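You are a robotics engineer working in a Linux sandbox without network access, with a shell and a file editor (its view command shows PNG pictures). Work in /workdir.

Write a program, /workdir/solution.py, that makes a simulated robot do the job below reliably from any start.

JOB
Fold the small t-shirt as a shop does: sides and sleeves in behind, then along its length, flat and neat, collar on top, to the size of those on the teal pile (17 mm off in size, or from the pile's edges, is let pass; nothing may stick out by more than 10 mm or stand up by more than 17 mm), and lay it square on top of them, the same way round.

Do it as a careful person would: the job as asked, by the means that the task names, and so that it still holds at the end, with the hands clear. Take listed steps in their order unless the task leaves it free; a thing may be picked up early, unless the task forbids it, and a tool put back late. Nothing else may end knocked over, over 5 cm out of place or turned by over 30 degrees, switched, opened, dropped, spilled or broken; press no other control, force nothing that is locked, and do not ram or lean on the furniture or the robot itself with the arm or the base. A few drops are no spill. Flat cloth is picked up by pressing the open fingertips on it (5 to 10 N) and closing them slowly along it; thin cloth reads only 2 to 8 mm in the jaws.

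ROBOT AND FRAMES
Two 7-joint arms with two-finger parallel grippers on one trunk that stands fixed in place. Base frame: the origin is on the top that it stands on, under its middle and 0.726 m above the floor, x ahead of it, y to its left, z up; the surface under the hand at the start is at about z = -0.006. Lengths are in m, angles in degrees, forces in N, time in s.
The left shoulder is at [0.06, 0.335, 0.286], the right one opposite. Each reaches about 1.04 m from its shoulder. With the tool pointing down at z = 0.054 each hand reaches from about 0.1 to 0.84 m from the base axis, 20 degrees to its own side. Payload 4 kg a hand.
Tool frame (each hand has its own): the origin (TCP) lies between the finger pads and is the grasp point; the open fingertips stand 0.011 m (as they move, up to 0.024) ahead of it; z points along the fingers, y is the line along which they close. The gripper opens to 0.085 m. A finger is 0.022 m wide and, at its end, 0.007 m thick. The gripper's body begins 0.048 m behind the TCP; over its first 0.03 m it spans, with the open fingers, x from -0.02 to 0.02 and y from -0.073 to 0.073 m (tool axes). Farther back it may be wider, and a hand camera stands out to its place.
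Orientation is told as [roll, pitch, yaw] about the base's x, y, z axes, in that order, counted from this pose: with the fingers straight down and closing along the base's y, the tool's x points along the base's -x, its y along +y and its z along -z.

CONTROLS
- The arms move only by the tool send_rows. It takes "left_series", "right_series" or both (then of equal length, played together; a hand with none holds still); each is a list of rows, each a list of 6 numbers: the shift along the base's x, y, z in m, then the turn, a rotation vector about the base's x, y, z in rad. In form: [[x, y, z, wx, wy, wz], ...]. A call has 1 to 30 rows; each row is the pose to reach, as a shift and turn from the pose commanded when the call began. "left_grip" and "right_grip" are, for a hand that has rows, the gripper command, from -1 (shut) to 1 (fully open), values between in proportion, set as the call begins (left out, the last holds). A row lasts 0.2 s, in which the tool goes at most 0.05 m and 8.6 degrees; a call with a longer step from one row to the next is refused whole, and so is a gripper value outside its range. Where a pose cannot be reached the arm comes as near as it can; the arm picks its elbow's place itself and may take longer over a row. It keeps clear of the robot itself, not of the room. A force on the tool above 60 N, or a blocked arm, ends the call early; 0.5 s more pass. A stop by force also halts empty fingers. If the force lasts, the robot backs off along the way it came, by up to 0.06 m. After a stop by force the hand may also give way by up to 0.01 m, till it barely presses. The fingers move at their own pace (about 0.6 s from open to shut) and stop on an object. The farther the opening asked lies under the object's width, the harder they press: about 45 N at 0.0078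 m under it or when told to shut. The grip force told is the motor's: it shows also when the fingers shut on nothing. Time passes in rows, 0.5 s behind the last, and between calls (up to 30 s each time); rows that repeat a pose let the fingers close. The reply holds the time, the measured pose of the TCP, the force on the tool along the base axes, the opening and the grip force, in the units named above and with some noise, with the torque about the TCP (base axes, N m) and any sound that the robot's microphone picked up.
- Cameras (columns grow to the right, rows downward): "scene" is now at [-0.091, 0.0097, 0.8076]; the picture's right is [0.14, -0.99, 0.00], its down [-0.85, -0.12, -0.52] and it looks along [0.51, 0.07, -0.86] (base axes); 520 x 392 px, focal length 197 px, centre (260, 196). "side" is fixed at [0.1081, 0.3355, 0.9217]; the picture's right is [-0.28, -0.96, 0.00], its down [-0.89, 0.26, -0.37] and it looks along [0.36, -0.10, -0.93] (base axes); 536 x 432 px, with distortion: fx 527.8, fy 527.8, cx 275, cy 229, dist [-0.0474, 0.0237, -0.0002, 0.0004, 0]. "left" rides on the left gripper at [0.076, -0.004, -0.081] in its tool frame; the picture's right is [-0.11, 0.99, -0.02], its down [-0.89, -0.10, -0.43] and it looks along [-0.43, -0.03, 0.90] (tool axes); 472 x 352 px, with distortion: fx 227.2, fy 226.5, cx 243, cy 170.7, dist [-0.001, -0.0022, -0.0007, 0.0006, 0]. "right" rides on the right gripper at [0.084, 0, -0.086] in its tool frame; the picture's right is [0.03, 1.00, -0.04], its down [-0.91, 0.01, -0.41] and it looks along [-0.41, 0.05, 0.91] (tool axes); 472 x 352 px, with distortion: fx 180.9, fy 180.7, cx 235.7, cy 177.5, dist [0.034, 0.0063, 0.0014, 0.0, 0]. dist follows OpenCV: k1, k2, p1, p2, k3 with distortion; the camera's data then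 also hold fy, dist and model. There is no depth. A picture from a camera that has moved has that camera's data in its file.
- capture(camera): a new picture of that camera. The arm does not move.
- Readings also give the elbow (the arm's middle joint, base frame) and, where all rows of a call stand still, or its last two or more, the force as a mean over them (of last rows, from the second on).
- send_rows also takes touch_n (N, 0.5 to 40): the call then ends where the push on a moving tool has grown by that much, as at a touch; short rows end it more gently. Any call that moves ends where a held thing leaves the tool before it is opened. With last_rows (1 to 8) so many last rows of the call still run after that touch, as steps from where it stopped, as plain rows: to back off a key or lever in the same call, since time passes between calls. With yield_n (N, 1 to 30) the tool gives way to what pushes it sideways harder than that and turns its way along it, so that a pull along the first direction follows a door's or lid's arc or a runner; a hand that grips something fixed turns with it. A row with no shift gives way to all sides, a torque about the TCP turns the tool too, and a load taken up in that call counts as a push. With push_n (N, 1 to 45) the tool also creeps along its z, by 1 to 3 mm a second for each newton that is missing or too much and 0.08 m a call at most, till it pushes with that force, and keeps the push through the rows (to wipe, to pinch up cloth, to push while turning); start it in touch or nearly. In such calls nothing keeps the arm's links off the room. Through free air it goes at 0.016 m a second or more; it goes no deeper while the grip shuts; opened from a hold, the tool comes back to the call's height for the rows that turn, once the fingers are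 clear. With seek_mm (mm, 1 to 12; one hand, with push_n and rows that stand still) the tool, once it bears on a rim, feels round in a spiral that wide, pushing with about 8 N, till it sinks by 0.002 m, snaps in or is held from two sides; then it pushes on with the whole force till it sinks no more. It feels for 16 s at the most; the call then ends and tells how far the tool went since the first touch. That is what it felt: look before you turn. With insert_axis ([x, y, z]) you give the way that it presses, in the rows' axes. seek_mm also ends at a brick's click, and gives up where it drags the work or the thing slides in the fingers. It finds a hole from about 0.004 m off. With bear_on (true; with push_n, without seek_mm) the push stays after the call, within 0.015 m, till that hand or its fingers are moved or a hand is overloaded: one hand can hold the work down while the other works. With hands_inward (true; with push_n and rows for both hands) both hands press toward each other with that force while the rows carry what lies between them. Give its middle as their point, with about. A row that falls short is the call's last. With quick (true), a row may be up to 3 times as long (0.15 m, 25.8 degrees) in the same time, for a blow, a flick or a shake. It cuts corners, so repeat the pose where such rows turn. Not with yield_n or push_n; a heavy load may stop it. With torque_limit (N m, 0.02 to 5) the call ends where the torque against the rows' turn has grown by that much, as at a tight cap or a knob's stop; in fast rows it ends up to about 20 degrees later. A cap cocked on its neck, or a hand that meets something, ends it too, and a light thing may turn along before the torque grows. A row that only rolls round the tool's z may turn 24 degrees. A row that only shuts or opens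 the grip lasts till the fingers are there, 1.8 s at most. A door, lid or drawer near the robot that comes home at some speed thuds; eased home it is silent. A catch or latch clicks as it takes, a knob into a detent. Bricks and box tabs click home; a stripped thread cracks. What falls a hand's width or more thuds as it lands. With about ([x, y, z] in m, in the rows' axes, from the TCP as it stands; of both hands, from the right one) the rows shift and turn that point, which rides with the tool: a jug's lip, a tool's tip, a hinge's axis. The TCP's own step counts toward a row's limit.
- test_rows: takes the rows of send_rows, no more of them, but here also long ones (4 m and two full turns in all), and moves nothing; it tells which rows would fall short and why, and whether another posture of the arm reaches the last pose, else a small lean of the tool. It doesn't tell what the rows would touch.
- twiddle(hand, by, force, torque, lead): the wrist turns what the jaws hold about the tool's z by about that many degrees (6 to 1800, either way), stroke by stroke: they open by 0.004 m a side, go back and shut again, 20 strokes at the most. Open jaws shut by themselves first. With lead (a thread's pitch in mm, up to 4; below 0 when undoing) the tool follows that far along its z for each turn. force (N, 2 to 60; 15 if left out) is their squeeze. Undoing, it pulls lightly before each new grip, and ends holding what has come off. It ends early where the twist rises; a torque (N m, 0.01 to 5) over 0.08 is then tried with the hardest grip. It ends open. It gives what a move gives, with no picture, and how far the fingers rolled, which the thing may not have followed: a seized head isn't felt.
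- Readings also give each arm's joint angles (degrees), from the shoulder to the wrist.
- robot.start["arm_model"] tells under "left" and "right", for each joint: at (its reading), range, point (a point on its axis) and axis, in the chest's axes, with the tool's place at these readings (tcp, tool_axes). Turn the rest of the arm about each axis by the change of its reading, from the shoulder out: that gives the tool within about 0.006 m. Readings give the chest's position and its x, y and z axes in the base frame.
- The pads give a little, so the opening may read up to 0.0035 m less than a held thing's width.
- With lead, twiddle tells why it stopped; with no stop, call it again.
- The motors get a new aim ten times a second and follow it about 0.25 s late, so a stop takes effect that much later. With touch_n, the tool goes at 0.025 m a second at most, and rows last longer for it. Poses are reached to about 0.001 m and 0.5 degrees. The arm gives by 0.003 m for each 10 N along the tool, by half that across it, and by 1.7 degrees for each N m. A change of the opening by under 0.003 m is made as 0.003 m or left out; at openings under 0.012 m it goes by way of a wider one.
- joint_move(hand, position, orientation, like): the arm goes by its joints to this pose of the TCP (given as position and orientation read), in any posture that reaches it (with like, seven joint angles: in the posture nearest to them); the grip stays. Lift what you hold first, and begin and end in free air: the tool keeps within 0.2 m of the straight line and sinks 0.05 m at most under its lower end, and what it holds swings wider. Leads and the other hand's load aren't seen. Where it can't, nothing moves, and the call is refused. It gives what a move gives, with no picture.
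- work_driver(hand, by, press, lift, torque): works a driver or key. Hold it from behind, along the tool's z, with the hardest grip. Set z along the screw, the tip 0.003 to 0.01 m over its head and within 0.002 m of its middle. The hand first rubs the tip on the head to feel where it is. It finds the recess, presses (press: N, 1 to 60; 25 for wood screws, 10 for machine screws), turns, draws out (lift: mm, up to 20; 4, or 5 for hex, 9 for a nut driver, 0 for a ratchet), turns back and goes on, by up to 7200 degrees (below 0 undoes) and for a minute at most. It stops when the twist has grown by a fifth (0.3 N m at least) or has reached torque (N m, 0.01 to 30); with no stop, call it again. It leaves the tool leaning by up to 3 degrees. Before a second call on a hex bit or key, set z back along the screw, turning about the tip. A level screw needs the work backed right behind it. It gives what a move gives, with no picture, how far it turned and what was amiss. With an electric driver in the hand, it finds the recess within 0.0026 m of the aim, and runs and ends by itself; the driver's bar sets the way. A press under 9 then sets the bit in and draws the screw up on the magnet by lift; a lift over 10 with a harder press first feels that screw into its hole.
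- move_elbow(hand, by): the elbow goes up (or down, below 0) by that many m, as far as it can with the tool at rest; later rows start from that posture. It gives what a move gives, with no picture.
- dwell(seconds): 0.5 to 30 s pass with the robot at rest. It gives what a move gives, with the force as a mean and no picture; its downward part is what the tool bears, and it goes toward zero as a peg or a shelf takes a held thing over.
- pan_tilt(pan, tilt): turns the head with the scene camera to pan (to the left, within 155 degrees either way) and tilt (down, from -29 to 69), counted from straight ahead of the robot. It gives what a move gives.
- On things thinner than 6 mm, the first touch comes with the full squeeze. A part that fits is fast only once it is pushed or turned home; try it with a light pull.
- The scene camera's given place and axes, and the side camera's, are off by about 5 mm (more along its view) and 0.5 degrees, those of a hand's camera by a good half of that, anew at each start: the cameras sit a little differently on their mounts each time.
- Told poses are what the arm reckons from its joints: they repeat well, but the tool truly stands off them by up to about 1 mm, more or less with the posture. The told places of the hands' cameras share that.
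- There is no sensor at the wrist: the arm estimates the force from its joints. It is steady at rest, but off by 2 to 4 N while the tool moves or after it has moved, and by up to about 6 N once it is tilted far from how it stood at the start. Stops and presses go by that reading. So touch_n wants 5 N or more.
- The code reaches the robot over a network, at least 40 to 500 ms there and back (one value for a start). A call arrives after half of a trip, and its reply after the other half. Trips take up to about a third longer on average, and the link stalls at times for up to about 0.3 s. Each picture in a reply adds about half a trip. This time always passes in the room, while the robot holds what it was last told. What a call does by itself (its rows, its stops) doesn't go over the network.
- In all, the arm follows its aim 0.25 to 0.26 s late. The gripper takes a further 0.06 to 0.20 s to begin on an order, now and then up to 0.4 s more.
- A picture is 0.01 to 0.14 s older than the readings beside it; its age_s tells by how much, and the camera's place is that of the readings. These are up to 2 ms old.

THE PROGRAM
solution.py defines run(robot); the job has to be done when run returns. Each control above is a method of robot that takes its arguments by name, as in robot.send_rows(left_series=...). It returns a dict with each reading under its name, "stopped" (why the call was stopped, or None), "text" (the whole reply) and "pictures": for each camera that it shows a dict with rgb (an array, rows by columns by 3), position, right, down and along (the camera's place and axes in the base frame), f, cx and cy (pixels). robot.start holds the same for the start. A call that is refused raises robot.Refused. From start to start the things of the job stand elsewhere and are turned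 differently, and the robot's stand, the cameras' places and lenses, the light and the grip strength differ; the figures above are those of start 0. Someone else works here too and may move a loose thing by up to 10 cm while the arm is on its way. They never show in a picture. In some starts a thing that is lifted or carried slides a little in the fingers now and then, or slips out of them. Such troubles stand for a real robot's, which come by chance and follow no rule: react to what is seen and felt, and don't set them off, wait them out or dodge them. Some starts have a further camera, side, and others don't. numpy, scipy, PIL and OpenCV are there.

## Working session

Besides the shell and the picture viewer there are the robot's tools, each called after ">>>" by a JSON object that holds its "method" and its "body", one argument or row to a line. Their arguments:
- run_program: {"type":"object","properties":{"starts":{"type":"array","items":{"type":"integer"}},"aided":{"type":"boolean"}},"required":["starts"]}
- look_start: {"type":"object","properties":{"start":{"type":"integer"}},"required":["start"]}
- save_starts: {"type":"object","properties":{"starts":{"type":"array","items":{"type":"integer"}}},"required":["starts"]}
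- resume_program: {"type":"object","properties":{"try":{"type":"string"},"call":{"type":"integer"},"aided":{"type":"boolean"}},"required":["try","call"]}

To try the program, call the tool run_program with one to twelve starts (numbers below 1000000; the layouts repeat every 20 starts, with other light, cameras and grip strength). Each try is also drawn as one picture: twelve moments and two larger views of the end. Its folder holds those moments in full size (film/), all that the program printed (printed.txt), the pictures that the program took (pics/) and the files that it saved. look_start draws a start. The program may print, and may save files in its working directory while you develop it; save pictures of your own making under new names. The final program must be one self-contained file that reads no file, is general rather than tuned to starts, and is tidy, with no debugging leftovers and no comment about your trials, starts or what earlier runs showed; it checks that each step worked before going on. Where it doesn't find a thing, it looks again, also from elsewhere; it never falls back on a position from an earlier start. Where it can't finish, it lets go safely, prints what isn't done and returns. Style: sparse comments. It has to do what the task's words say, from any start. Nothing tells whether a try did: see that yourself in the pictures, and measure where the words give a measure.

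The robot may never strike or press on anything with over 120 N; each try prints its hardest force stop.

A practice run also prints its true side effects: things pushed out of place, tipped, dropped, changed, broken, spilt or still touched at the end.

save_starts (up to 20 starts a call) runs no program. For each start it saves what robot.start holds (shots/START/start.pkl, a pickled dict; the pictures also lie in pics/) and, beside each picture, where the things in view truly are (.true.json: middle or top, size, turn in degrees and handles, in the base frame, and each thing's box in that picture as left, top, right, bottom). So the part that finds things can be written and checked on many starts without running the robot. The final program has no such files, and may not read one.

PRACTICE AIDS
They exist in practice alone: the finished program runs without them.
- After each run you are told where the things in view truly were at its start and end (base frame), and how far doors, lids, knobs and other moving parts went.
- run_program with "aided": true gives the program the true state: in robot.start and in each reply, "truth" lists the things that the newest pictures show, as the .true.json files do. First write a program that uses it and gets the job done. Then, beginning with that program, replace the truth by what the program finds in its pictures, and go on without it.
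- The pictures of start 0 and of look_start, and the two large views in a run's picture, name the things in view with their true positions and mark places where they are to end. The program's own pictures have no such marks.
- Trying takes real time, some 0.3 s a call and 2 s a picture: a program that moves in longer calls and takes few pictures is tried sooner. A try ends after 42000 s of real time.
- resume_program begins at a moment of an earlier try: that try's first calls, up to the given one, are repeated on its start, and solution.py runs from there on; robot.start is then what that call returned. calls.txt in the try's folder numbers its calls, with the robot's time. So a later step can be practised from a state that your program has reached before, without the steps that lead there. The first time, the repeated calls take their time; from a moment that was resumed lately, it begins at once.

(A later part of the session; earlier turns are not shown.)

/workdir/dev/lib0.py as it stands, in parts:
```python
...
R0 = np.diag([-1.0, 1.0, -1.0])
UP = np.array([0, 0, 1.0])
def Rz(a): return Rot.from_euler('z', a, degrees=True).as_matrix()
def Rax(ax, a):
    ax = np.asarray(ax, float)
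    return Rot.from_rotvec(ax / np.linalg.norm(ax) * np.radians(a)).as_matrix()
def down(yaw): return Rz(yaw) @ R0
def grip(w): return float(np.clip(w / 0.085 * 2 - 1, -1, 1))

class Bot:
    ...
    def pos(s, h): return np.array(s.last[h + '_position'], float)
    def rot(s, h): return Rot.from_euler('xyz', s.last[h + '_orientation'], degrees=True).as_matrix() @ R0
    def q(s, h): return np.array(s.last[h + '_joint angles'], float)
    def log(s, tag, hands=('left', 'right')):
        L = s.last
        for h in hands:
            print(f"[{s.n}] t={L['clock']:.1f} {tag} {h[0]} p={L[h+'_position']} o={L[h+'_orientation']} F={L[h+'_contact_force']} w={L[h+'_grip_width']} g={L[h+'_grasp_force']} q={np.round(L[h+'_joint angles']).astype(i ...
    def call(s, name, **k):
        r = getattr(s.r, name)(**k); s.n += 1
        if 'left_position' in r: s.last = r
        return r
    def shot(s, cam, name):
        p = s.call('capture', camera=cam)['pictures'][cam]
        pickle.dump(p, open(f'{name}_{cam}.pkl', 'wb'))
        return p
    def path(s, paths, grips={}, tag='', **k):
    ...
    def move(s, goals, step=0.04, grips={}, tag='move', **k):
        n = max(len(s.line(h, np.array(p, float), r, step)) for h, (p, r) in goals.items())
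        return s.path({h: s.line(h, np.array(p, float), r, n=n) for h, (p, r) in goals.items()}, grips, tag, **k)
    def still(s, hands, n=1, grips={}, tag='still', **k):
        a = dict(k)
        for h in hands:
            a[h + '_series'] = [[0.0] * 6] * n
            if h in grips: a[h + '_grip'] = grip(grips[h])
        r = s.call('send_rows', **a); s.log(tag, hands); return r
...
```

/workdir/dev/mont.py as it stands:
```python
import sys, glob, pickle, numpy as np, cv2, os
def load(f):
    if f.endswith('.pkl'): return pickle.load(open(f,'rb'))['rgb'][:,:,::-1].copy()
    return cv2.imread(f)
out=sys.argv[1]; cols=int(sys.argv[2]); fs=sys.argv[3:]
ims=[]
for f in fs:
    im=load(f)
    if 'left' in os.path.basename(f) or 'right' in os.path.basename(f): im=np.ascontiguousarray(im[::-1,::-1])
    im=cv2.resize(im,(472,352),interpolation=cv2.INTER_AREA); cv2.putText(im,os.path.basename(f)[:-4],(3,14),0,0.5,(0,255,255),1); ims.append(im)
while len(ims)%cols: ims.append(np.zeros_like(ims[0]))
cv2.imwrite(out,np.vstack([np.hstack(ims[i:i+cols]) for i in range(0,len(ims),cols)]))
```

View /workdir/a.png

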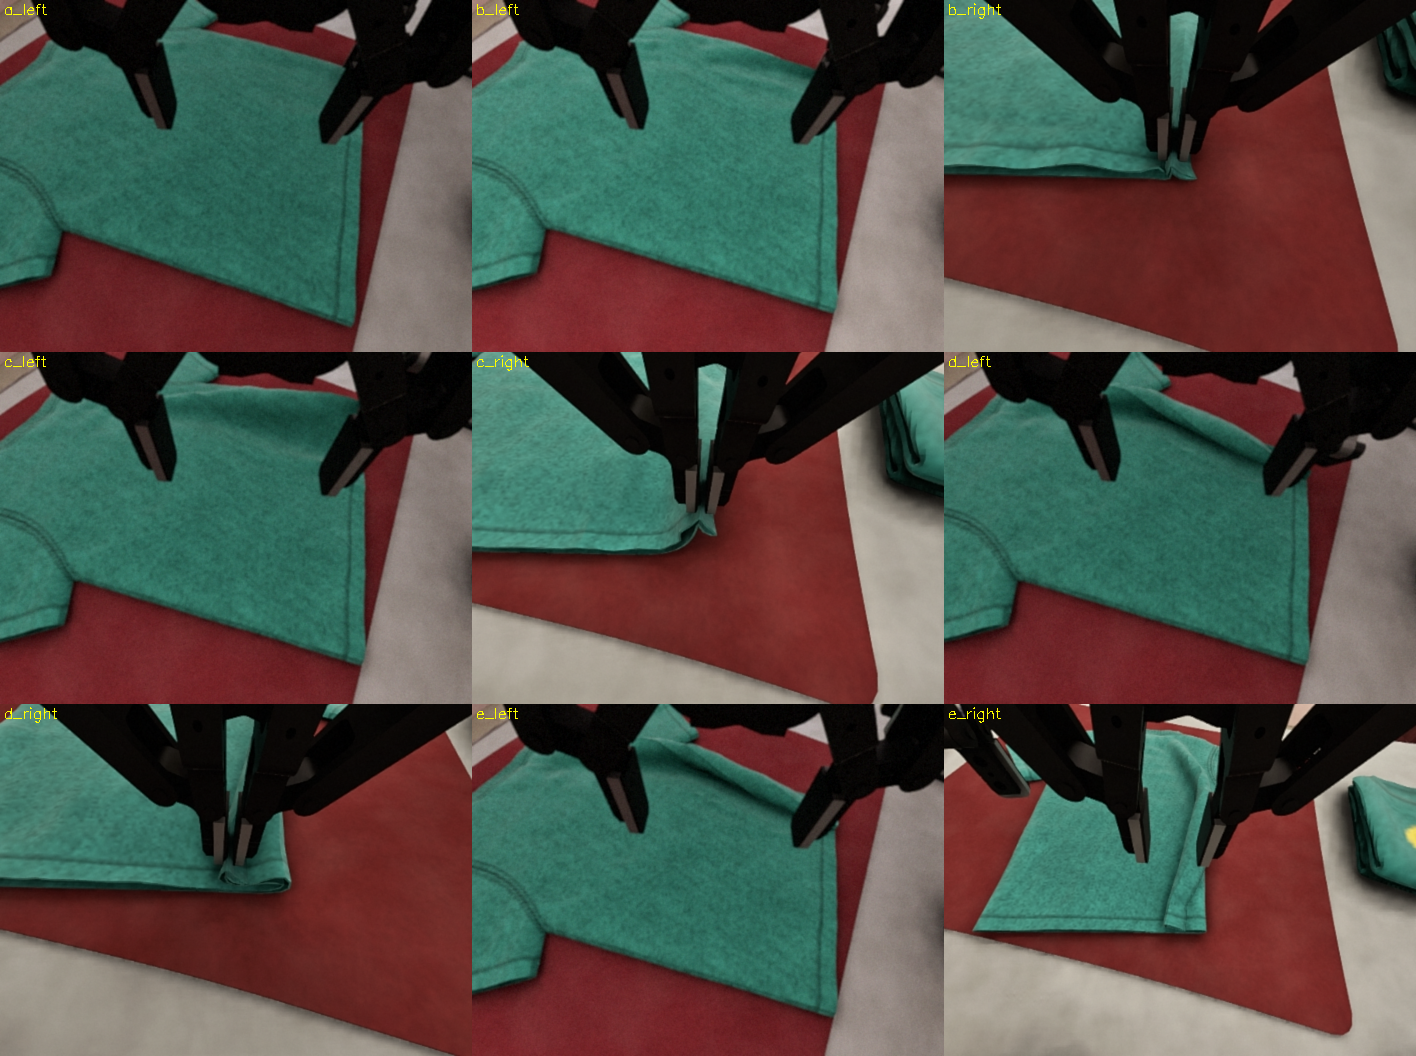

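```bash
cd /workdir/runs/003_start4 && python3 -c "
import pickle,cv2,numpy as np
o=[]
for n in 'bcde':
    im=pickle.load(open(n+'_right.pkl','rb'))['rgb'][::-1,::-1,::-1]
    y=120 if n!='e' else 140
    o.append(cv2.resize(im[y:y+100,160:310],None,fx=4,fy=4,interpolation=cv2.INTER_CUBIC))
cv2.imwrite('/workdir/a.png',np.vstack([np.hstack(o[:2]),np.hstack(o[2:])]))"
```

```text
(no output)
```

View /workdir/a.png

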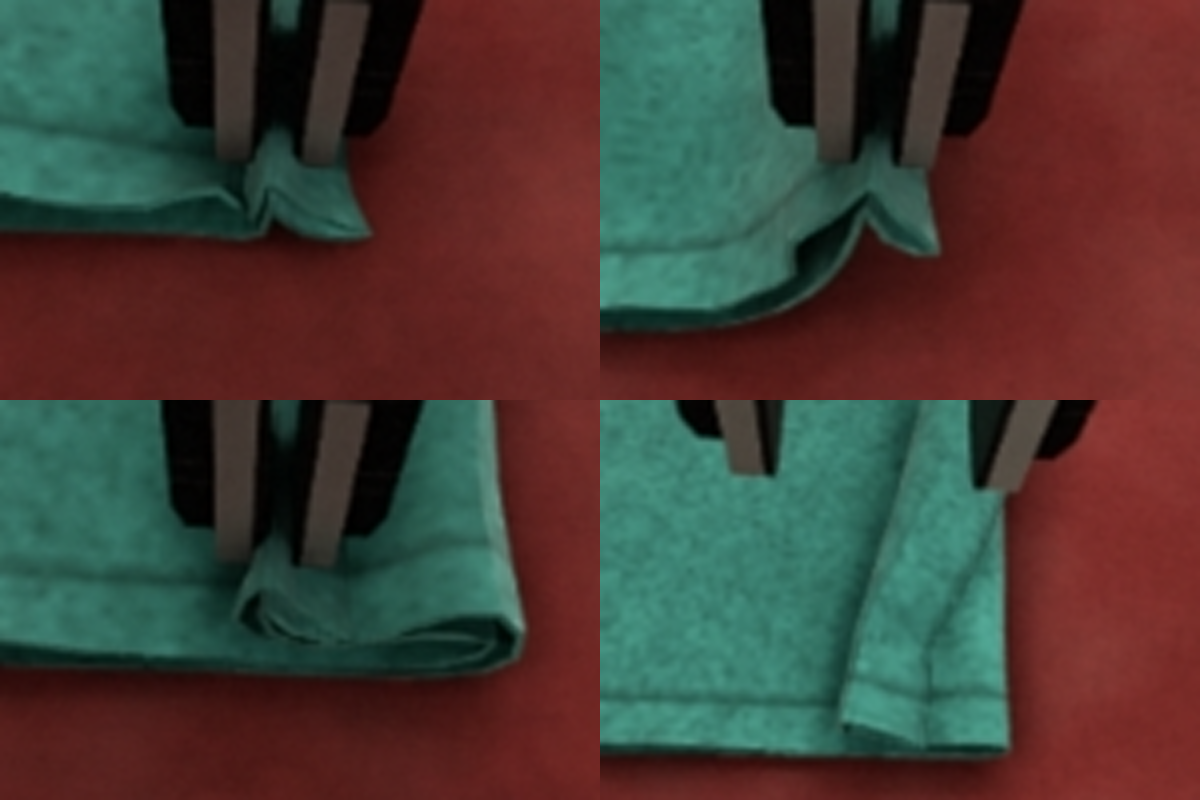

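```bash
cd /workdir/dev && cat > lib1.py <<'E'
SHOULDER = {'left': np.array([0.06, 0.335, 0.286]), 'right': np.array([0.06, -0.335, 0.286])}
TIP = 0.024
def unit(v):
    v = np.asarray(v, float); return v / np.linalg.norm(v)
def frame(e, tilt=0.0, toward=None):
    x = unit(e); z = unit(-UP + x * x[2])
    if tilt:
        side = np.cross(x, z); side = side if side @ toward > 0 else -side
        z = z * np.cos(np.radians(tilt)) + side * np.sin(np.radians(tilt))
    return np.stack([x, np.cross(z, x), z], 1)
def tcp(tip, R): return (tip - TIP * R[:, 2], R)
def yaw_of(R):
    d = Rot.from_matrix(R @ R0.T).as_quat()
    return np.degrees(2 * np.arctan2(d[2], d[3]))
def wrist_turn(h, p, R):
    w = p - 0.31 * R[:, 2] - SHOULDER[h]
    return (yaw_of(R) - np.degrees(np.arctan2(w[1], w[0]))) % 360 - 180, np.degrees(np.arctan2(w[1], w[0]))
def travel(b, goals, grips={}, step=0.048, tag='travel'):
    plan = {}; n = 1
    for h, (p, R) in goals.items():
        p = np.array(p, float); p0, r0 = b.pos(h), b.rot(h)
        y0, y1 = sum(wrist_turn(h, p0, r0)) + 180, sum(wrist_turn(h, p, R)) + 180
        j7 = b.q(h)[6] * (1 if h == 'right' else -1)
        if abs(j7 - wrist_turn(h, p0, r0)[0]) > 180: y0 += 360 * np.sign(j7)
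        t0 = Rot.from_matrix(r0 @ down(y0).T).as_rotvec(); t1 = Rot.from_matrix(R @ down(y1).T).as_rotvec()
        plan[h] = (p0, p, y0, y1, t0, t1)
        n = max(n, int(np.ceil(np.linalg.norm(p - p0) / step)), int(np.ceil(np.hypot(y1 - y0, np.degrees(np.linalg.norm(t1 - t0))) / 8)))
    return b.path({h: [(p0 + (p - p0) * t, Rot.from_rotvec(t0 + (t1 - t0) * t).as_matrix() @ down(y0 + (y1 - y0) * t)) for t in np.arange(1, n + 1) / n] for h, (p0, p, y0, y1, t0, t1) in plan.items()}, grips, tag)
def truth(r, name):
    return [o for o in r['truth'] if o['name'] == name]
def shirt_frame(sh, z):
    C = np.array(sh['own_corners']); O = (C[0] + C[1]) / 2
    V = (C[1] - C[0]) + (C[2] - C[3]); V[2] = 0; V = unit(V); U = np.cross(V, UP); O[2] = z
    return O, U, V
def start_no():
    import os, re
    return int(re.search(r'start(\d+)', os.getcwd()).group(1))
E
cat > e2.py <<'E'
def run(robot):
    b = Bot(robot); s = start_no()
    var = {4: dict(w=0.03, inside=0.024, tilt=0, steps=1), 24: dict(w=0.03, inside=0.015, tilt=0, steps=3),
           44: dict(w=0.03, inside=0.02, tilt=20, steps=3), 64: dict(w=0.024, inside=0.028, tilt=0, steps=3)}[s]
    zm = truth(robot.start, 'dark red mat')[0]['foot_top_z'][1]
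    O, U, V = shirt_frame(truth(robot.start, 'small t-shirt')[0], zm)
    S = lambda u, v, z=0: O + u * U + v * V + z * UP
    print(var, zm, time.time())
    if s == 4:
        c = np.array(truth(robot.start, 'folded t-shirt')[0]['centre'])
        for i, y in enumerate((-15, -100, -190, -280)):
            travel(b, {'right': (c + Rz(y) @ [0.10, 0, 0.14], down(y))})
            b.shot('right', f'pile{i}')
    sg = -1; vf = 0.092
    G = {'left': (S(0.016, sg * 0.1665), sg * V, -U), 'right': (S(0.30, sg * 0.229), -0.46 * U + sg * 0.888 * V, 0.888 * U + sg * 0.46 * V)}
    w = var['w']; tl = var['tilt']; ct, st = np.cos(np.radians(tl)), np.sin(np.radians(tl))
    def at(h, ww, z):
        p, n, e = G[h]
        return tcp(p + n * (ww / 2 * ct - var['inside']) + UP * (z + (ww / 2 + 0.007) * st), frame(e, tl, -n))
    travel(b, {h: at(h, w, 0.04) for h in G}, {h: w for h in G})
    b.move({h: at(h, w, 0.004) for h in G}, step=0.015)
    b.move({h: at(h, w, -0.0015) for h in G}, step=0.003)
    b.shot('left', 'a')
    for k in range(var['steps']):
        ww = w + (0.004 - w) * (k + 1) / var['steps']
        d = (w - 0.004) / var['steps'] / 2
        a = {}
        for h in G:
            sh = -G[h][1] * d * ct - UP * d * st
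            a[h + '_series'] = [[*map(float, sh), 0, 0, 0]]; a[h + '_grip'] = grip(max(ww, 0.012) if k < var['steps'] - 1 else 0)
        b.call('send_rows', **a); b.log('close')
    b.shot('left', 'b'); b.shot('right', 'b')
    def arc(h, t):
        p, n, e = G[h]; g = p - n * var['inside']
        u, r = (g - O) @ U, abs((g - O) @ V) - vf
        ph = np.pi * t
        tip = S(u, sg * (vf + r * np.cos(ph) + 0.006 * t), 0.8 * r * np.sin(ph) + 0.016 * t)
        ee = Rax(U, sg * 180 * t) @ e
        return tcp(tip, frame(ee, -tl + (tl + 40) * t, sg * V))
    b.path({h: [arc(h, t) for t in np.arange(1, 9) / 16] for h in G}, tag='arc1')
    b.shot('left', 'c'); b.shot('right', 'c')
    b.path({h: [arc(h, t) for t in np.arange(9, 17) / 16] for h in G}, tag='arc2')
    b.shot('left', 'd'); b.shot('right', 'd')
    b.still(list(G), 1, {h: 0.022 for h in G})
    b.path({h: [(b.pos(h) - sg * V * a + UP * z, b.rot(h)) for a, z in ((0.01, 0.004), (0.025, 0.01), (0.04, 0.025), (0.04, 0.06), (0.04, 0.1))] for h in G}, tag='off')
    b.shot('left', 'e'); b.shot('right', 'e')
    print(truth(b.last, 'small t-shirt'), time.time(), time.time() - b.t0)
E
cat lib0.py lib1.py e2.py > ../solution.py
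```

```text
(no output)
```

>>> {"method": "run_program", "body": {
  "starts": [4,24,44,64],
  "aided": true
}}

```text
start 4: the program ran to its end; ended at 36 s after 25 calls; force stops 0; side effects: gift tee is still touched; picture: runs/004_start4/film.png
truly, at the start (base frame, m): small t-shirt middle [0.419, 0.006, -0.002], its own corners (two of the hem, then the upper outer ends) [[0.209, -0.186, -0.002], [0.169, 0.144, -0.002], [0.502, 0.271, -0.001], [0.563, -0.23, -0.001]], the middle of its top edge [0.62, 0.031, -0.002], 100% lying open; easter banner middle [0.422, 0.378, 0.065], turned -92.0 degrees; banner block middle [0.423, 0.406, 0.004], turned -92.0 degrees; plaster lamb middle [0.295, 0.407, 0.032], turned -168.0 degrees; dark red mat middle [0.411, 0.017, -0.006], turned -95.0 degrees; checked napkin middle [0.612, 0.486, 0.003], its own corners [[0.521, 0.607, -0.007], [0.516, 0.391, -0.007], [0.698, 0.353, -0.007], [0.7, 0.588, -0.007]], 48% lying open; folded t-shirt middle [0.399, -0.413, 0.022]; folded t-shirt middle [0.404, -0.42, 0.002]; square basket middle [0.352, 0.587, 0.007], turned -79.0 degrees
truly, at the end (base frame, m): small t-shirt middle [0.413, 0.038, 0.001], its own corners (two of the hem, then the upper outer ends) [[0.194, -0.063, 0.013], [0.169, 0.144, 0.001], [0.503, 0.27, 0.0], [0.512, 0.076, 0.024]], the middle of its top edge [0.619, 0.029, -0.002], 80% lying open; dark red mat middle [0.411, 0.017, -0.006], turned -95.0 degrees; easter banner middle [0.422, 0.378, 0.065], turned -92.0 degrees; banner block middle [0.423, 0.406, 0.004], turned -92.0 degrees; plaster lamb middle [0.295, 0.407, 0.032], turned -168.0 degrees; folded t-shirt middle [0.399, -0.413, 0.022]; folded t-shirt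 middle [0.404, -0.42, 0.002]
o=[0.2, 0.1, 6.8] F=[-0.2, -1.8, -1.3] w=0.0303 g=0.0 q=[54, 50, -31, 86, 30, 53, 78] 
[9] t=17.5 travel r p=[0.5179, -0.2038, 0.0591] o=[0.1, -0.3, 159.2] F=[-1.5, -1.7, 2.5] w=0.0296 g=0.0 q=[9, 41, -10, 99, 9, 41, -44] 
[10] t=19.0 move l p=[0.2238, -0.1751, 0.0245] o=[0.2, 0.1, 6.8] F=[-1.6, -0.8, 0.7] w=0.0303 g=0.0 q=[55, 53, -29, 87, 31, 48, 77] 
[10] t=19.0 move r p=[0.5168, -0.2037, 0.0247] o=[-0.2, 0.1, 159.7] F=[-2.0, -2.3, 1.1] w=0.0296 g=0.1 q=[10, 44, -9, 101, 10, 36, -44] 
[11] t=20.5 move l p=[0.2238, -0.1753, 0.0219] o=[-0.3, 0.1, 7.3] F=[-3.0, 1.3, 7.5] w=0.0309 g=1.2 q=[55, 53, -29, 88, 32, 47, 76] 
[11] t=20.5 move r p=[0.5178, -0.2033, 0.0215] o=[-0.1, 0.2, 159.6] F=[-0.8, -1.7, 8.0] w=0.0296 g=0.5 q=[10, 45, -8, 100, 10, 35, -45] 
[13] t=22.8 close l p=[0.2222, -0.1629, 0.0224] o=[-0.2, -0.5, 7.4] F=[-1.7, 0.8, 7.8] w=0.0024 g=40.0 q=[55, 52, -28, 90, 32, 46, 75] 
[13] t=22.8 close r p=[0.5239, -0.1908, 0.022] o=[-0.5, 0.3, 159.9] F=[-0.2, -2.5, 6.9] w=0.0041 g=15.0 q=[11, 45, -8, 99, 10, 36, -45] 
[16] t=26.4 arc1 l p=[0.2158, -0.1045, 0.0628] o=[-20.1, 0.4, 6.8] F=[-2.8, -1.3, -0.1] w=0.0024 g=39.7 q=[52, 35, -20, 122, 42, 7, 66] 
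[16] t=26.4 arc1 r p=[0.4966, -0.0711, 0.1139] o=[20.4, 27.2, -173.3] F=[-1.0, -2.5, -2.0] w=0.0041 g=14.3 q=[62, 39, 17, 104, 37, 39, -76] 
[19] t=29.9 arc2 l p=[0.209, -0.0556, 0.0453] o=[-35.2, 0.0, 6.7] F=[-3.9, -2.2, 0.3] w=0.002 g=39.7 q=[66, 39, 11, 145, 31, -42, 83] 
[19] t=29.9 arc2 r p=[0.4862, 0.0432, 0.0466] o=[37.3, 5.3, -146.1] F=[0.1, -2.3, -0.4] w=0.0041 g=14.2 q=[62, 59, 4, 72, 35, 66, -47] 
[22] t=32.3 still l p=[0.2089, -0.0558, 0.0455] o=[-35.2, 0.0, 6.7] F=[-3.5, -2.8, 1.1] w=0.0221 g=0.0 q=[66, 39, 11, 145, 31, -42, 83] 
[22] t=32.3 still r p=[0.4862, 0.043, 0.0471] o=[37.3, 5.4, -146.1] F=[-0.6, -2.5, 0.3] w=0.0221 g=0.0 q=[62, 59, 4, 72, 35, 66, -47] 
[23] t=34.8 off l p=[0.2084, -0.0533, 0.0465] o=[-35.2, -0.1, 6.7] F=[-2.5, -0.5, 2.6] w=0.0221 g=0.0 q=[58, 39, 0, 145, 23, -39, 93] 
[23] t=34.8 off r p=[0.4845, 0.0527, 0.051] o=[37.2, 5.5, -146.1] F=[0.4, -1.1, -0.8] w=0.0221 g=0.2 q=[46, 64, -31, 69, 62, 83, -60] 
[{'name': 'small t-shirt', 'centre': [0.413, 0.038, 0.001], 'corners': [[0.503, 0.27, 0.0], [0.169, 0.144, 0.001], [0.2, -0.118, 0.01], [0.626, -0.049, 0.006]], 'top_z': 0.031, 'own_corners': [[0.194, -0.063, 0.013], [0.169, 0.144, 0.001], [0.503, 0.27, 0.0], [0.512, 0.076, 0.024]], 'lies_open': 0.8, 'neck': [0.619, 0.029, -0.002]}] 1799096691.6789598 234.74237990379333

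start 24: the program ran to its end; ended at 30 s after 19 calls; force stops 0; side effects: gift tee is still touched; picture: runs/004_start24/film.png
truly, at the start (base frame, m): small t-shirt middle [0.419, 0.006, -0.002], its own corners (two of the hem, then the upper outer ends) [[0.209, -0.186, -0.002], [0.169, 0.144, -0.002], [0.502, 0.271, -0.001], [0.563, -0.23, -0.001]], the middle of its top edge [0.62, 0.031, -0.002], 100% lying open; easter banner middle [0.422, 0.378, 0.065], turned -92.0 degrees; dark red mat middle [0.411, 0.017, -0.006], turned -95.0 degrees; folded t-shirt middle [0.399, -0.413, 0.022]; folded t-shirt middle [0.404, -0.42, 0.002]; banner block middle [0.423, 0.406, 0.004], turned -92.0 degrees; plaster lamb middle [0.295, 0.407, 0.032], turned -168.0 degrees; checked napkin middle [0.612, 0.486, 0.003], its own corners [[0.521, 0.607, -0.007], [0.516, 0.391, -0.007], [0.698, 0.353, -0.007], [0.7, 0.588, -0.007]], 48% lying open
truly, at the end (base frame, m): small t-shirt middle [0.414, 0.034, 0.002], its own corners (two of the hem, then the upper outer ends) [[0.241, -0.155, -0.002], [0.169, 0.143, -0.002], [0.503, 0.27, -0.002], [0.507, 0.031, 0.051]], the middle of its top edge [0.62, 0.03, -0.002], 81% lying open; dark red mat middle [0.411, 0.017, -0.006], turned -95.0 degrees; easter banner middle [0.422, 0.378, 0.065], turned -92.0 degrees; banner block middle [0.423, 0.406, 0.004], turned -92.0 degrees; plaster lamb middle [0.295, 0.407, 0.032], turned -168.0 degrees; folded t-shirt middle [0.399, -0.413, 0.022]; folded t-shirt middle [0.404, -0.42, 0.002]; checked napkin middle [0.612, 0.486, 0.003], its own corners [[0.521, 0.607, -0.007], [0.516, 0.391, -0.007], [0.698, 0.353, -0.007], [0.7, 0.588, -0.007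]], 48% lying open
=[0.0, 0.1, 7.0] F=[-1.1, 1.2, 5.0] w=0.0304 g=0.8 q=[55, 55, -31, 85, 34, 50, 76] 
[3] t=8.8 move r p=[0.5145, -0.2123, 0.0211] o=[-0.1, -0.1, 159.6] F=[-2.2, 1.2, 4.5] w=0.03 g=0.1 q=[19, 44, 8, 102, -10, 35, -26] 
[5] t=10.9 close l p=[0.2249, -0.1808, 0.0227] o=[-0.2, -0.3, 7.0] F=[-0.8, 0.1, 7.1] w=0.0216 g=0.5 q=[55, 54, -31, 86, 34, 49, 75] 
[5] t=10.9 close r p=[0.5162, -0.2073, 0.0212] o=[-0.2, 0.3, 159.6] F=[-2.6, 0.4, 5.2] w=0.0211 g=0.3 q=[20, 44, 8, 102, -10, 35, -27] 
[6] t=12.5 close l p=[0.2243, -0.1766, 0.0231] o=[-0.2, -0.3, 7.0] F=[-0.7, 1.0, 6.3] w=0.0127 g=0.9 q=[54, 54, -31, 87, 34, 48, 75] 
[6] t=12.5 close r p=[0.5184, -0.2034, 0.0218] o=[0.1, 0.5, 159.6] F=[-2.1, 0.3, 5.0] w=0.0112 g=0.0 q=[21, 44, 8, 101, -10, 35, -28] 
[7] t=14.1 close l p=[0.2238, -0.1725, 0.0226] o=[-0.4, -0.3, 7.1] F=[1.0, -0.6, 4.0] w=0.0016 g=0.4 q=[54, 53, -31, 88, 34, 48, 74] 
[7] t=14.1 close r p=[0.5195, -0.2006, 0.0216] o=[0.1, 0.6, 159.5] F=[-2.2, -0.6, 4.9] w=0.0024 g=4.0 q=[21, 44, 8, 101, -10, 35, -28] 
[10] t=19.1 arc1 l p=[0.2154, -0.104, 0.0705] o=[-19.7, 0.0, 6.9] F=[0.8, 0.4, -1.6] w=0.0 g=20.6 q=[32, 44, -51, 121, 79, 28, 34] 
[10] t=19.1 arc1 r p=[0.4928, -0.07, 0.1203] o=[20.2, 27.0, -172.8] F=[-1.5, 1.5, -0.6] w=0.0019 g=3.9 q=[71, 40, 32, 104, 23, 36, -63] 
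[13] t=25.0 arc2 l p=[0.2078, -0.0463, 0.0461] o=[-35.5, 0.3, 6.9] F=[0.9, -1.3, -0.2] w=0.0 g=20.8 q=[16, 62, -62, 145, 141, 50, -13] 
[13] t=25.0 arc2 r p=[0.4816, 0.0503, 0.0487] o=[37.4, 5.0, -146.2] F=[-1.4, 0.8, 0.9] w=0.0019 g=4.3 q=[45, 65, -34, 70, 64, 84, -61] 
[16] t=27.4 still l p=[0.2079, -0.0464, 0.0459] o=[-35.4, 0.2, 6.9] F=[0.9, -1.3, -0.2] w=0.0221 g=0.0 q=[16, 62, -62, 145, 141, 50, -13] 
[16] t=27.4 still r p=[0.4814, 0.0503, 0.0486] o=[37.3, 5.2, -146.2] F=[-1.4, 0.6, 1.0] w=0.0221 g=0.1 q=[45, 65, -34, 70, 64, 84, -61] 
[17] t=28.5 off l p=[0.2083, -0.0451, 0.0459] o=[-35.4, 0.2, 6.8] F=[0.1, -1.2, 0.1] w=0.0221 g=0.2 q=[15, 64, -65, 145, 139, 52, -10] 
[17] t=28.5 off r p=[0.4804, 0.0602, 0.0529] o=[37.3, 5.2, -146.3] F=[-1.3, 1.2, 0.7] w=0.0221 g=0.3 q=[46, 65, -34, 67, 64, 86, -60] 
[{'name': 'small t-shirt', 'centre': [0.414, 0.034, 0.002], 'corners': [[0.492, 0.276, -0.001], [0.169, 0.143, -0.002], [0.241, -0.155, -0.002], [0.642, -0.022, -0.002]], 'top_z': 0.051, 'own_corners': [[0.241, -0.155, -0.002], [0.169, 0.143, -0.002], [0.503, 0.27, -0.002], [0.507, 0.031, 0.051]], 'lies_open': 0.81, 'neck': [0.62, 0.03, -0.002]}] 1799096732.8879995 275.7254128456116

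start 44: the program ran to its end; ended at 24 s after 19 calls; force stops 0; side effects: none; picture: runs/004_start44/film.png
truly, at the start (base frame, m): small t-shirt middle [0.419, 0.006, -0.002], its own corners (two of the hem, then the upper outer ends) [[0.209, -0.186, -0.002], [0.169, 0.144, -0.002], [0.502, 0.271, -0.001], [0.563, -0.23, -0.001]], the middle of its top edge [0.62, 0.031, -0.002], 100% lying open; easter banner middle [0.422, 0.378, 0.065], turned -92.0 degrees; banner block middle [0.423, 0.406, 0.004], turned -92.0 degrees; plaster lamb middle [0.295, 0.407, 0.032], turned -168.0 degrees; dark red mat middle [0.411, 0.017, -0.006], turned -95.0 degrees; folded t-shirt middle [0.399, -0.413, 0.022]; checked napkin middle [0.612, 0.486, 0.003], its own corners [[0.521, 0.607, -0.007], [0.516, 0.391, -0.007], [0.698, 0.353, -0.007], [0.7, 0.588, -0.007]], 48% lying open; folded t-shirt middle [0.404, -0.42, 0.002]; square basket middle [0.352, 0.587, 0.007], turned -79.0 degrees
truly, at the end (base frame, m): small t-shirt middle [0.414, 0.037, 0.0], its own corners (two of the hem, then the upper outer ends) [[0.194, -0.063, 0.007], [0.169, 0.144, -0.002], [0.503, 0.271, -0.002], [0.509, 0.081, 0.011]], the middle of its top edge [0.62, 0.03, -0.002], 80% lying open; dark red mat middle [0.411, 0.017, -0.006], turned -95.0 degrees; easter banner middle [0.422, 0.378, 0.065], turned -92.0 degrees; banner block middle [0.423, 0.406, 0.004], turned -92.0 degrees; plaster lamb middle [0.295, 0.407, 0.032], turned -168.0 degrees; folded t-shirt middle [0.399, -0.413, 0.022]; folded t-shirt middle [0.404, -0.42, 0.002]
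1, 112, -32, 20, 6] 
[6] t=12.0 close l p=[0.2238, -0.1795, 0.0228] o=[19.9, 0.0, 7.2] F=[0.8, -1.6, 5.1] w=0.0133 g=0.8 q=[57, 70, -43, 59, 40, 86, 77] 
[6] t=12.0 close r p=[0.5165, -0.207, 0.0229] o=[-19.8, 0.0, 159.2] F=[-1.2, -3.2, 2.8] w=0.0125 g=0.1 q=[-4, 43, -11, 112, -32, 20, 6] 
[7] t=13.3 close l p=[0.2239, -0.1741, 0.0214] o=[19.9, 0.0, 7.2] F=[-0.1, 1.7, 5.9] w=0.0031 g=4.4 q=[57, 69, -43, 60, 40, 85, 76] 
[7] t=13.3 close r p=[0.5182, -0.2022, 0.0221] o=[-19.9, 0.2, 159.1] F=[0.0, -2.2, 3.7] w=0.0031 g=12.1 q=[-4, 43, -11, 111, -32, 20, 5] 
[10] t=17.4 arc1 l p=[0.2153, -0.1091, 0.0694] o=[-9.9, 0.1, 7.1] F=[0.0, 0.6, 0.2] w=0.002 g=40.8 q=[28, 59, -71, 110, 72, 57, 43] 
[10] t=17.4 arc1 r p=[0.495, -0.0751, 0.1189] o=[9.8, 27.2, -172.8] F=[-0.8, 0.6, 1.0] w=0.0027 g=9.9 q=[70, 36, 37, 112, 8, 21, -44] 
[13] t=21.9 arc2 l p=[0.2095, -0.0523, 0.0458] o=[-31.6, 0.0, 6.5] F=[0.1, 0.4, -0.1] w=0.002 g=40.8 q=[15, 65, -70, 141, 126, 52, 0] stopped in row 8 (left hand): the arm was blocked (arm near the other arm); the commanded pose is now the measured one
[13] t=21.9 arc2 r p=[0.4847, 0.0364, 0.0662] o=[32.5, 10.2, -147.5] F=[-0.1, -0.5, -0.9] w=0.0027 g=9.2 q=[49, 55, -18, 80, 53, 68, -61] stopped in row 8 (left hand): the arm was blocked (arm near the other arm); the commanded pose is now the measured one
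[16] t=23.2 still l p=[0.2097, -0.0525, 0.0458] o=[-31.6, 0.0, 6.5] F=[0.3, 0.3, 0.0] w=0.0218 g=0.1 q=[15, 65, -70, 141, 126, 52, 0] 
[16] t=23.2 still r p=[0.4855, 0.0367, 0.0678] o=[32.4, 10.4, -147.6] F=[-1.1, -0.4, 0.2] w=0.0215 g=0.0 q=[49, 55, -18, 80, 53, 68, -61] 
[17] t=24.3 off l p=[0.2076, -0.0354, 0.0537] o=[-31.7, 0.0, 6.5] F=[1.5, -1.0, 1.1] w=0.0218 g=0.0 q=[13, 64, -72, 143, 126, 52, 0] stopped in row 3 (left hand): the arm was blocked (arm near the other arm); the commanded pose is now the measured one
[17] t=24.3 off r p=[0.4833, 0.053, 0.0743] o=[32.4, 10.4, -147.6] F=[-0.5, -0.7, -1.0] w=0.0215 g=0.1 q=[50, 55, -18, 76, 52, 70, -60] stopped in row 3 (left hand): the arm was blocked (arm near the other arm); the commanded pose is now the measured one
[{'name': 'small t-shirt', 'centre': [0.414, 0.037, 0.0], 'corners': [[0.503, 0.271, -0.002], [0.169, 0.144, -0.002], [0.201, -0.115, 0.0], [0.626, -0.051, 0.002]], 'top_z': 0.015, 'own_corners': [[0.194, -0.063, 0.007], [0.169, 0.144, -0.002], [0.503, 0.271, -0.002], [0.509, 0.081, 0.011]], 'lies_open': 0.8, 'neck': [0.62, 0.03, -0.002]}] 1799096662.3300536 204.8840687274933

start 64: the program ran to its end; ended at 27 s after 19 calls; force stops 0; side effects: gift tee is still touched; picture: runs/004_start64/film.png
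truly, at the start (base frame, m): small t-shirt middle [0.419, 0.007, -0.002], its own corners (two of the hem, then the upper outer ends) [[0.209, -0.186, -0.002], [0.169, 0.144, -0.002], [0.502, 0.271, -0.001], [0.563, -0.23, -0.001]], the middle of its top edge [0.62, 0.031, -0.002], 100% lying open; easter banner middle [0.422, 0.378, 0.065], turned -92.0 degrees; banner block middle [0.423, 0.406, 0.004], turned -92.0 degrees; folded t-shirt middle [0.399, -0.413, 0.022]; dark red mat middle [0.411, 0.017, -0.006], turned -95.0 degrees; plaster lamb middle [0.294, 0.407, 0.032], turned -168.0 degrees; folded t-shirt middle [0.404, -0.42, 0.002]; checked napkin middle [0.612, 0.486, 0.003], its own corners [[0.521, 0.607, -0.007], [0.516, 0.392, -0.007], [0.698, 0.353, -0.007], [0.7, 0.588, -0.007]], 48% lying open
truly, at the end (base frame, m): small t-shirt middle [0.413, 0.037, 0.001], its own corners (two of the hem, then the upper outer ends) [[0.191, -0.065, 0.011], [0.168, 0.141, 0.0], [0.502, 0.269, 0.0], [0.527, 0.058, 0.033]], the middle of its top edge [0.619, 0.029, -0.002], 79% lying open; dark red mat middle [0.411, 0.017, -0.006], turned -95.0 degrees; easter banner middle [0.422, 0.378, 0.065], turned -92.0 degrees; banner block middle [0.423, 0.406, 0.004], turned -92.0 degrees; folded t-shirt middle [0.399, -0.413, 0.022]; plaster lamb middle [0.294, 0.407, 0.032], turned -168.0 degrees; folded t-shirt middle [0.404, -0.42, 0.002]
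8, -0.169, 0.0221] o=[-0.1, -0.2, 7.2] F=[0.6, 1.8, 6.6] w=0.0243 g=1.2 q=[49, 56, -41, 89, 44, 52, 67] 
[3] t=8.5 move r p=[0.5202, -0.1966, 0.0228] o=[0.1, 0.0, 159.3] F=[-2.6, -1.3, 8.2] w=0.0243 g=1.0 q=[19, 44, 5, 100, -6, 36, -32] 
[5] t=10.4 close l p=[0.223, -0.1663, 0.0224] o=[-0.2, -0.2, 7.1] F=[-0.2, 0.4, 8.3] w=0.0147 g=1.1 q=[49, 56, -41, 89, 44, 52, 67] 
[5] t=10.4 close r p=[0.5222, -0.1948, 0.0231] o=[0.2, 0.1, 159.2] F=[-2.0, -2.5, 8.3] w=0.0153 g=1.9 q=[20, 44, 5, 99, -5, 37, -32] 
[6] t=11.9 close l p=[0.2225, -0.1639, 0.0224] o=[-0.5, -0.1, 7.0] F=[0.4, -1.5, 6.3] w=0.0111 g=1.1 q=[48, 56, -41, 90, 45, 51, 67] 
[6] t=11.9 close r p=[0.5234, -0.1929, 0.0234] o=[-0.1, 0.2, 159.1] F=[-0.9, -3.6, 9.1] w=0.0105 g=0.8 q=[19, 44, 5, 99, -6, 36, -32] 
[7] t=13.4 close l p=[0.2224, -0.1605, 0.0222] o=[-0.3, -0.3, 7.0] F=[2.1, -1.1, 6.1] w=0.0027 g=6.5 q=[48, 56, -41, 91, 45, 51, 67] 
[7] t=13.4 close r p=[0.5244, -0.1898, 0.023] o=[0.1, 0.4, 159.2] F=[-1.3, -4.3, 7.0] w=0.0036 g=6.6 q=[20, 45, 5, 99, -6, 36, -33] 
[10] t=17.5 arc1 l p=[0.2153, -0.1026, 0.06] o=[-19.7, 0.4, 7.0] F=[1.4, -1.7, -2.0] w=0.0021 g=5.0 q=[41, 39, -35, 122, 72, 16, 38] 
[10] t=17.5 arc1 r p=[0.4996, -0.0692, 0.1098] o=[20.0, 27.3, -173.1] F=[0.7, -1.3, -0.5] w=0.0033 g=5.1 q=[68, 40, 27, 104, 28, 35, -68] 
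[13] t=21.9 arc2 l p=[0.2099, -0.0588, 0.0426] o=[-35.3, -0.2, 7.0] F=[1.9, -1.0, -1.1] w=0.0021 g=4.8 q=[78, 42, 26, 145, 40, -48, 72] 
[13] t=21.9 arc2 r p=[0.4878, 0.041, 0.0472] o=[37.2, 5.0, -146.1] F=[1.0, -1.1, -0.9] w=0.0033 g=5.2 q=[61, 59, 4, 72, 35, 66, -46] 
[16] t=24.2 still l p=[0.21, -0.0591, 0.0428] o=[-35.3, -0.2, 6.9] F=[1.8, -0.9, -1.2] w=0.0219 g=0.1 q=[78, 42, 26, 145, 40, -48, 72] 
[16] t=24.2 still r p=[0.4878, 0.0406, 0.047] o=[37.1, 5.1, -146.1] F=[1.1, -0.9, -1.4] w=0.0219 g=0.1 q=[61, 59, 4, 72, 35, 66, -46] 
[17] t=26.1 off l p=[0.2097, -0.057, 0.0442] o=[-35.3, -0.2, 7.0] F=[0.3, -0.2, -0.8] w=0.0219 g=0.0 q=[68, 40, 12, 145, 31, -42, 82] 
[17] t=26.1 off r p=[0.4868, 0.0502, 0.0514] o=[37.1, 5.1, -146.2] F=[1.7, -0.2, -1.6] w=0.0219 g=0.0 q=[51, 61, -18, 69, 52, 76, -55] 
[{'name': 'small t-shirt', 'centre': [0.413, 0.037, 0.001], 'corners': [[0.502, 0.269, 0.0], [0.168, 0.141, 0.0], [0.202, -0.118, -0.002], [0.629, -0.043, 0.0]], 'top_z': 0.04, 'own_corners': [[0.191, -0.065, 0.011], [0.168, 0.141, 0.0], [0.502, 0.269, 0.0], [0.526, 0.057, 0.034]], 'lies_open': 0.79, 'neck': [0.619, 0.029, -0.002]}] 1799096750.7287078 293.05758476257324
```

```bash
cd /workdir/runs && python3 -c "
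import pickle,cv2,numpy as np
rows=[]
for s in (4,24,44,64):
  o=[]
  for n in 'abcde':
    im=pickle.load(open(f'004_start{s}/{n}_left.pkl','rb'))['rgb'][::-1,::-1,::-1]
    o.append(cv2.resize(im[100:220,170:320],None,fx=2,fy=2,interpolation=cv2.INTER_CUBIC))
  rows.append(np.hstack(o))
cv2.imwrite('/workdir/a.png',np.vstack(rows))"; python3 ../dev/mont.py ../b.png 3 004_start4/pile*.pkl 004_start44/[bcde]_right.pkl 004_start44/film/11*
```

```text
(no output)
```

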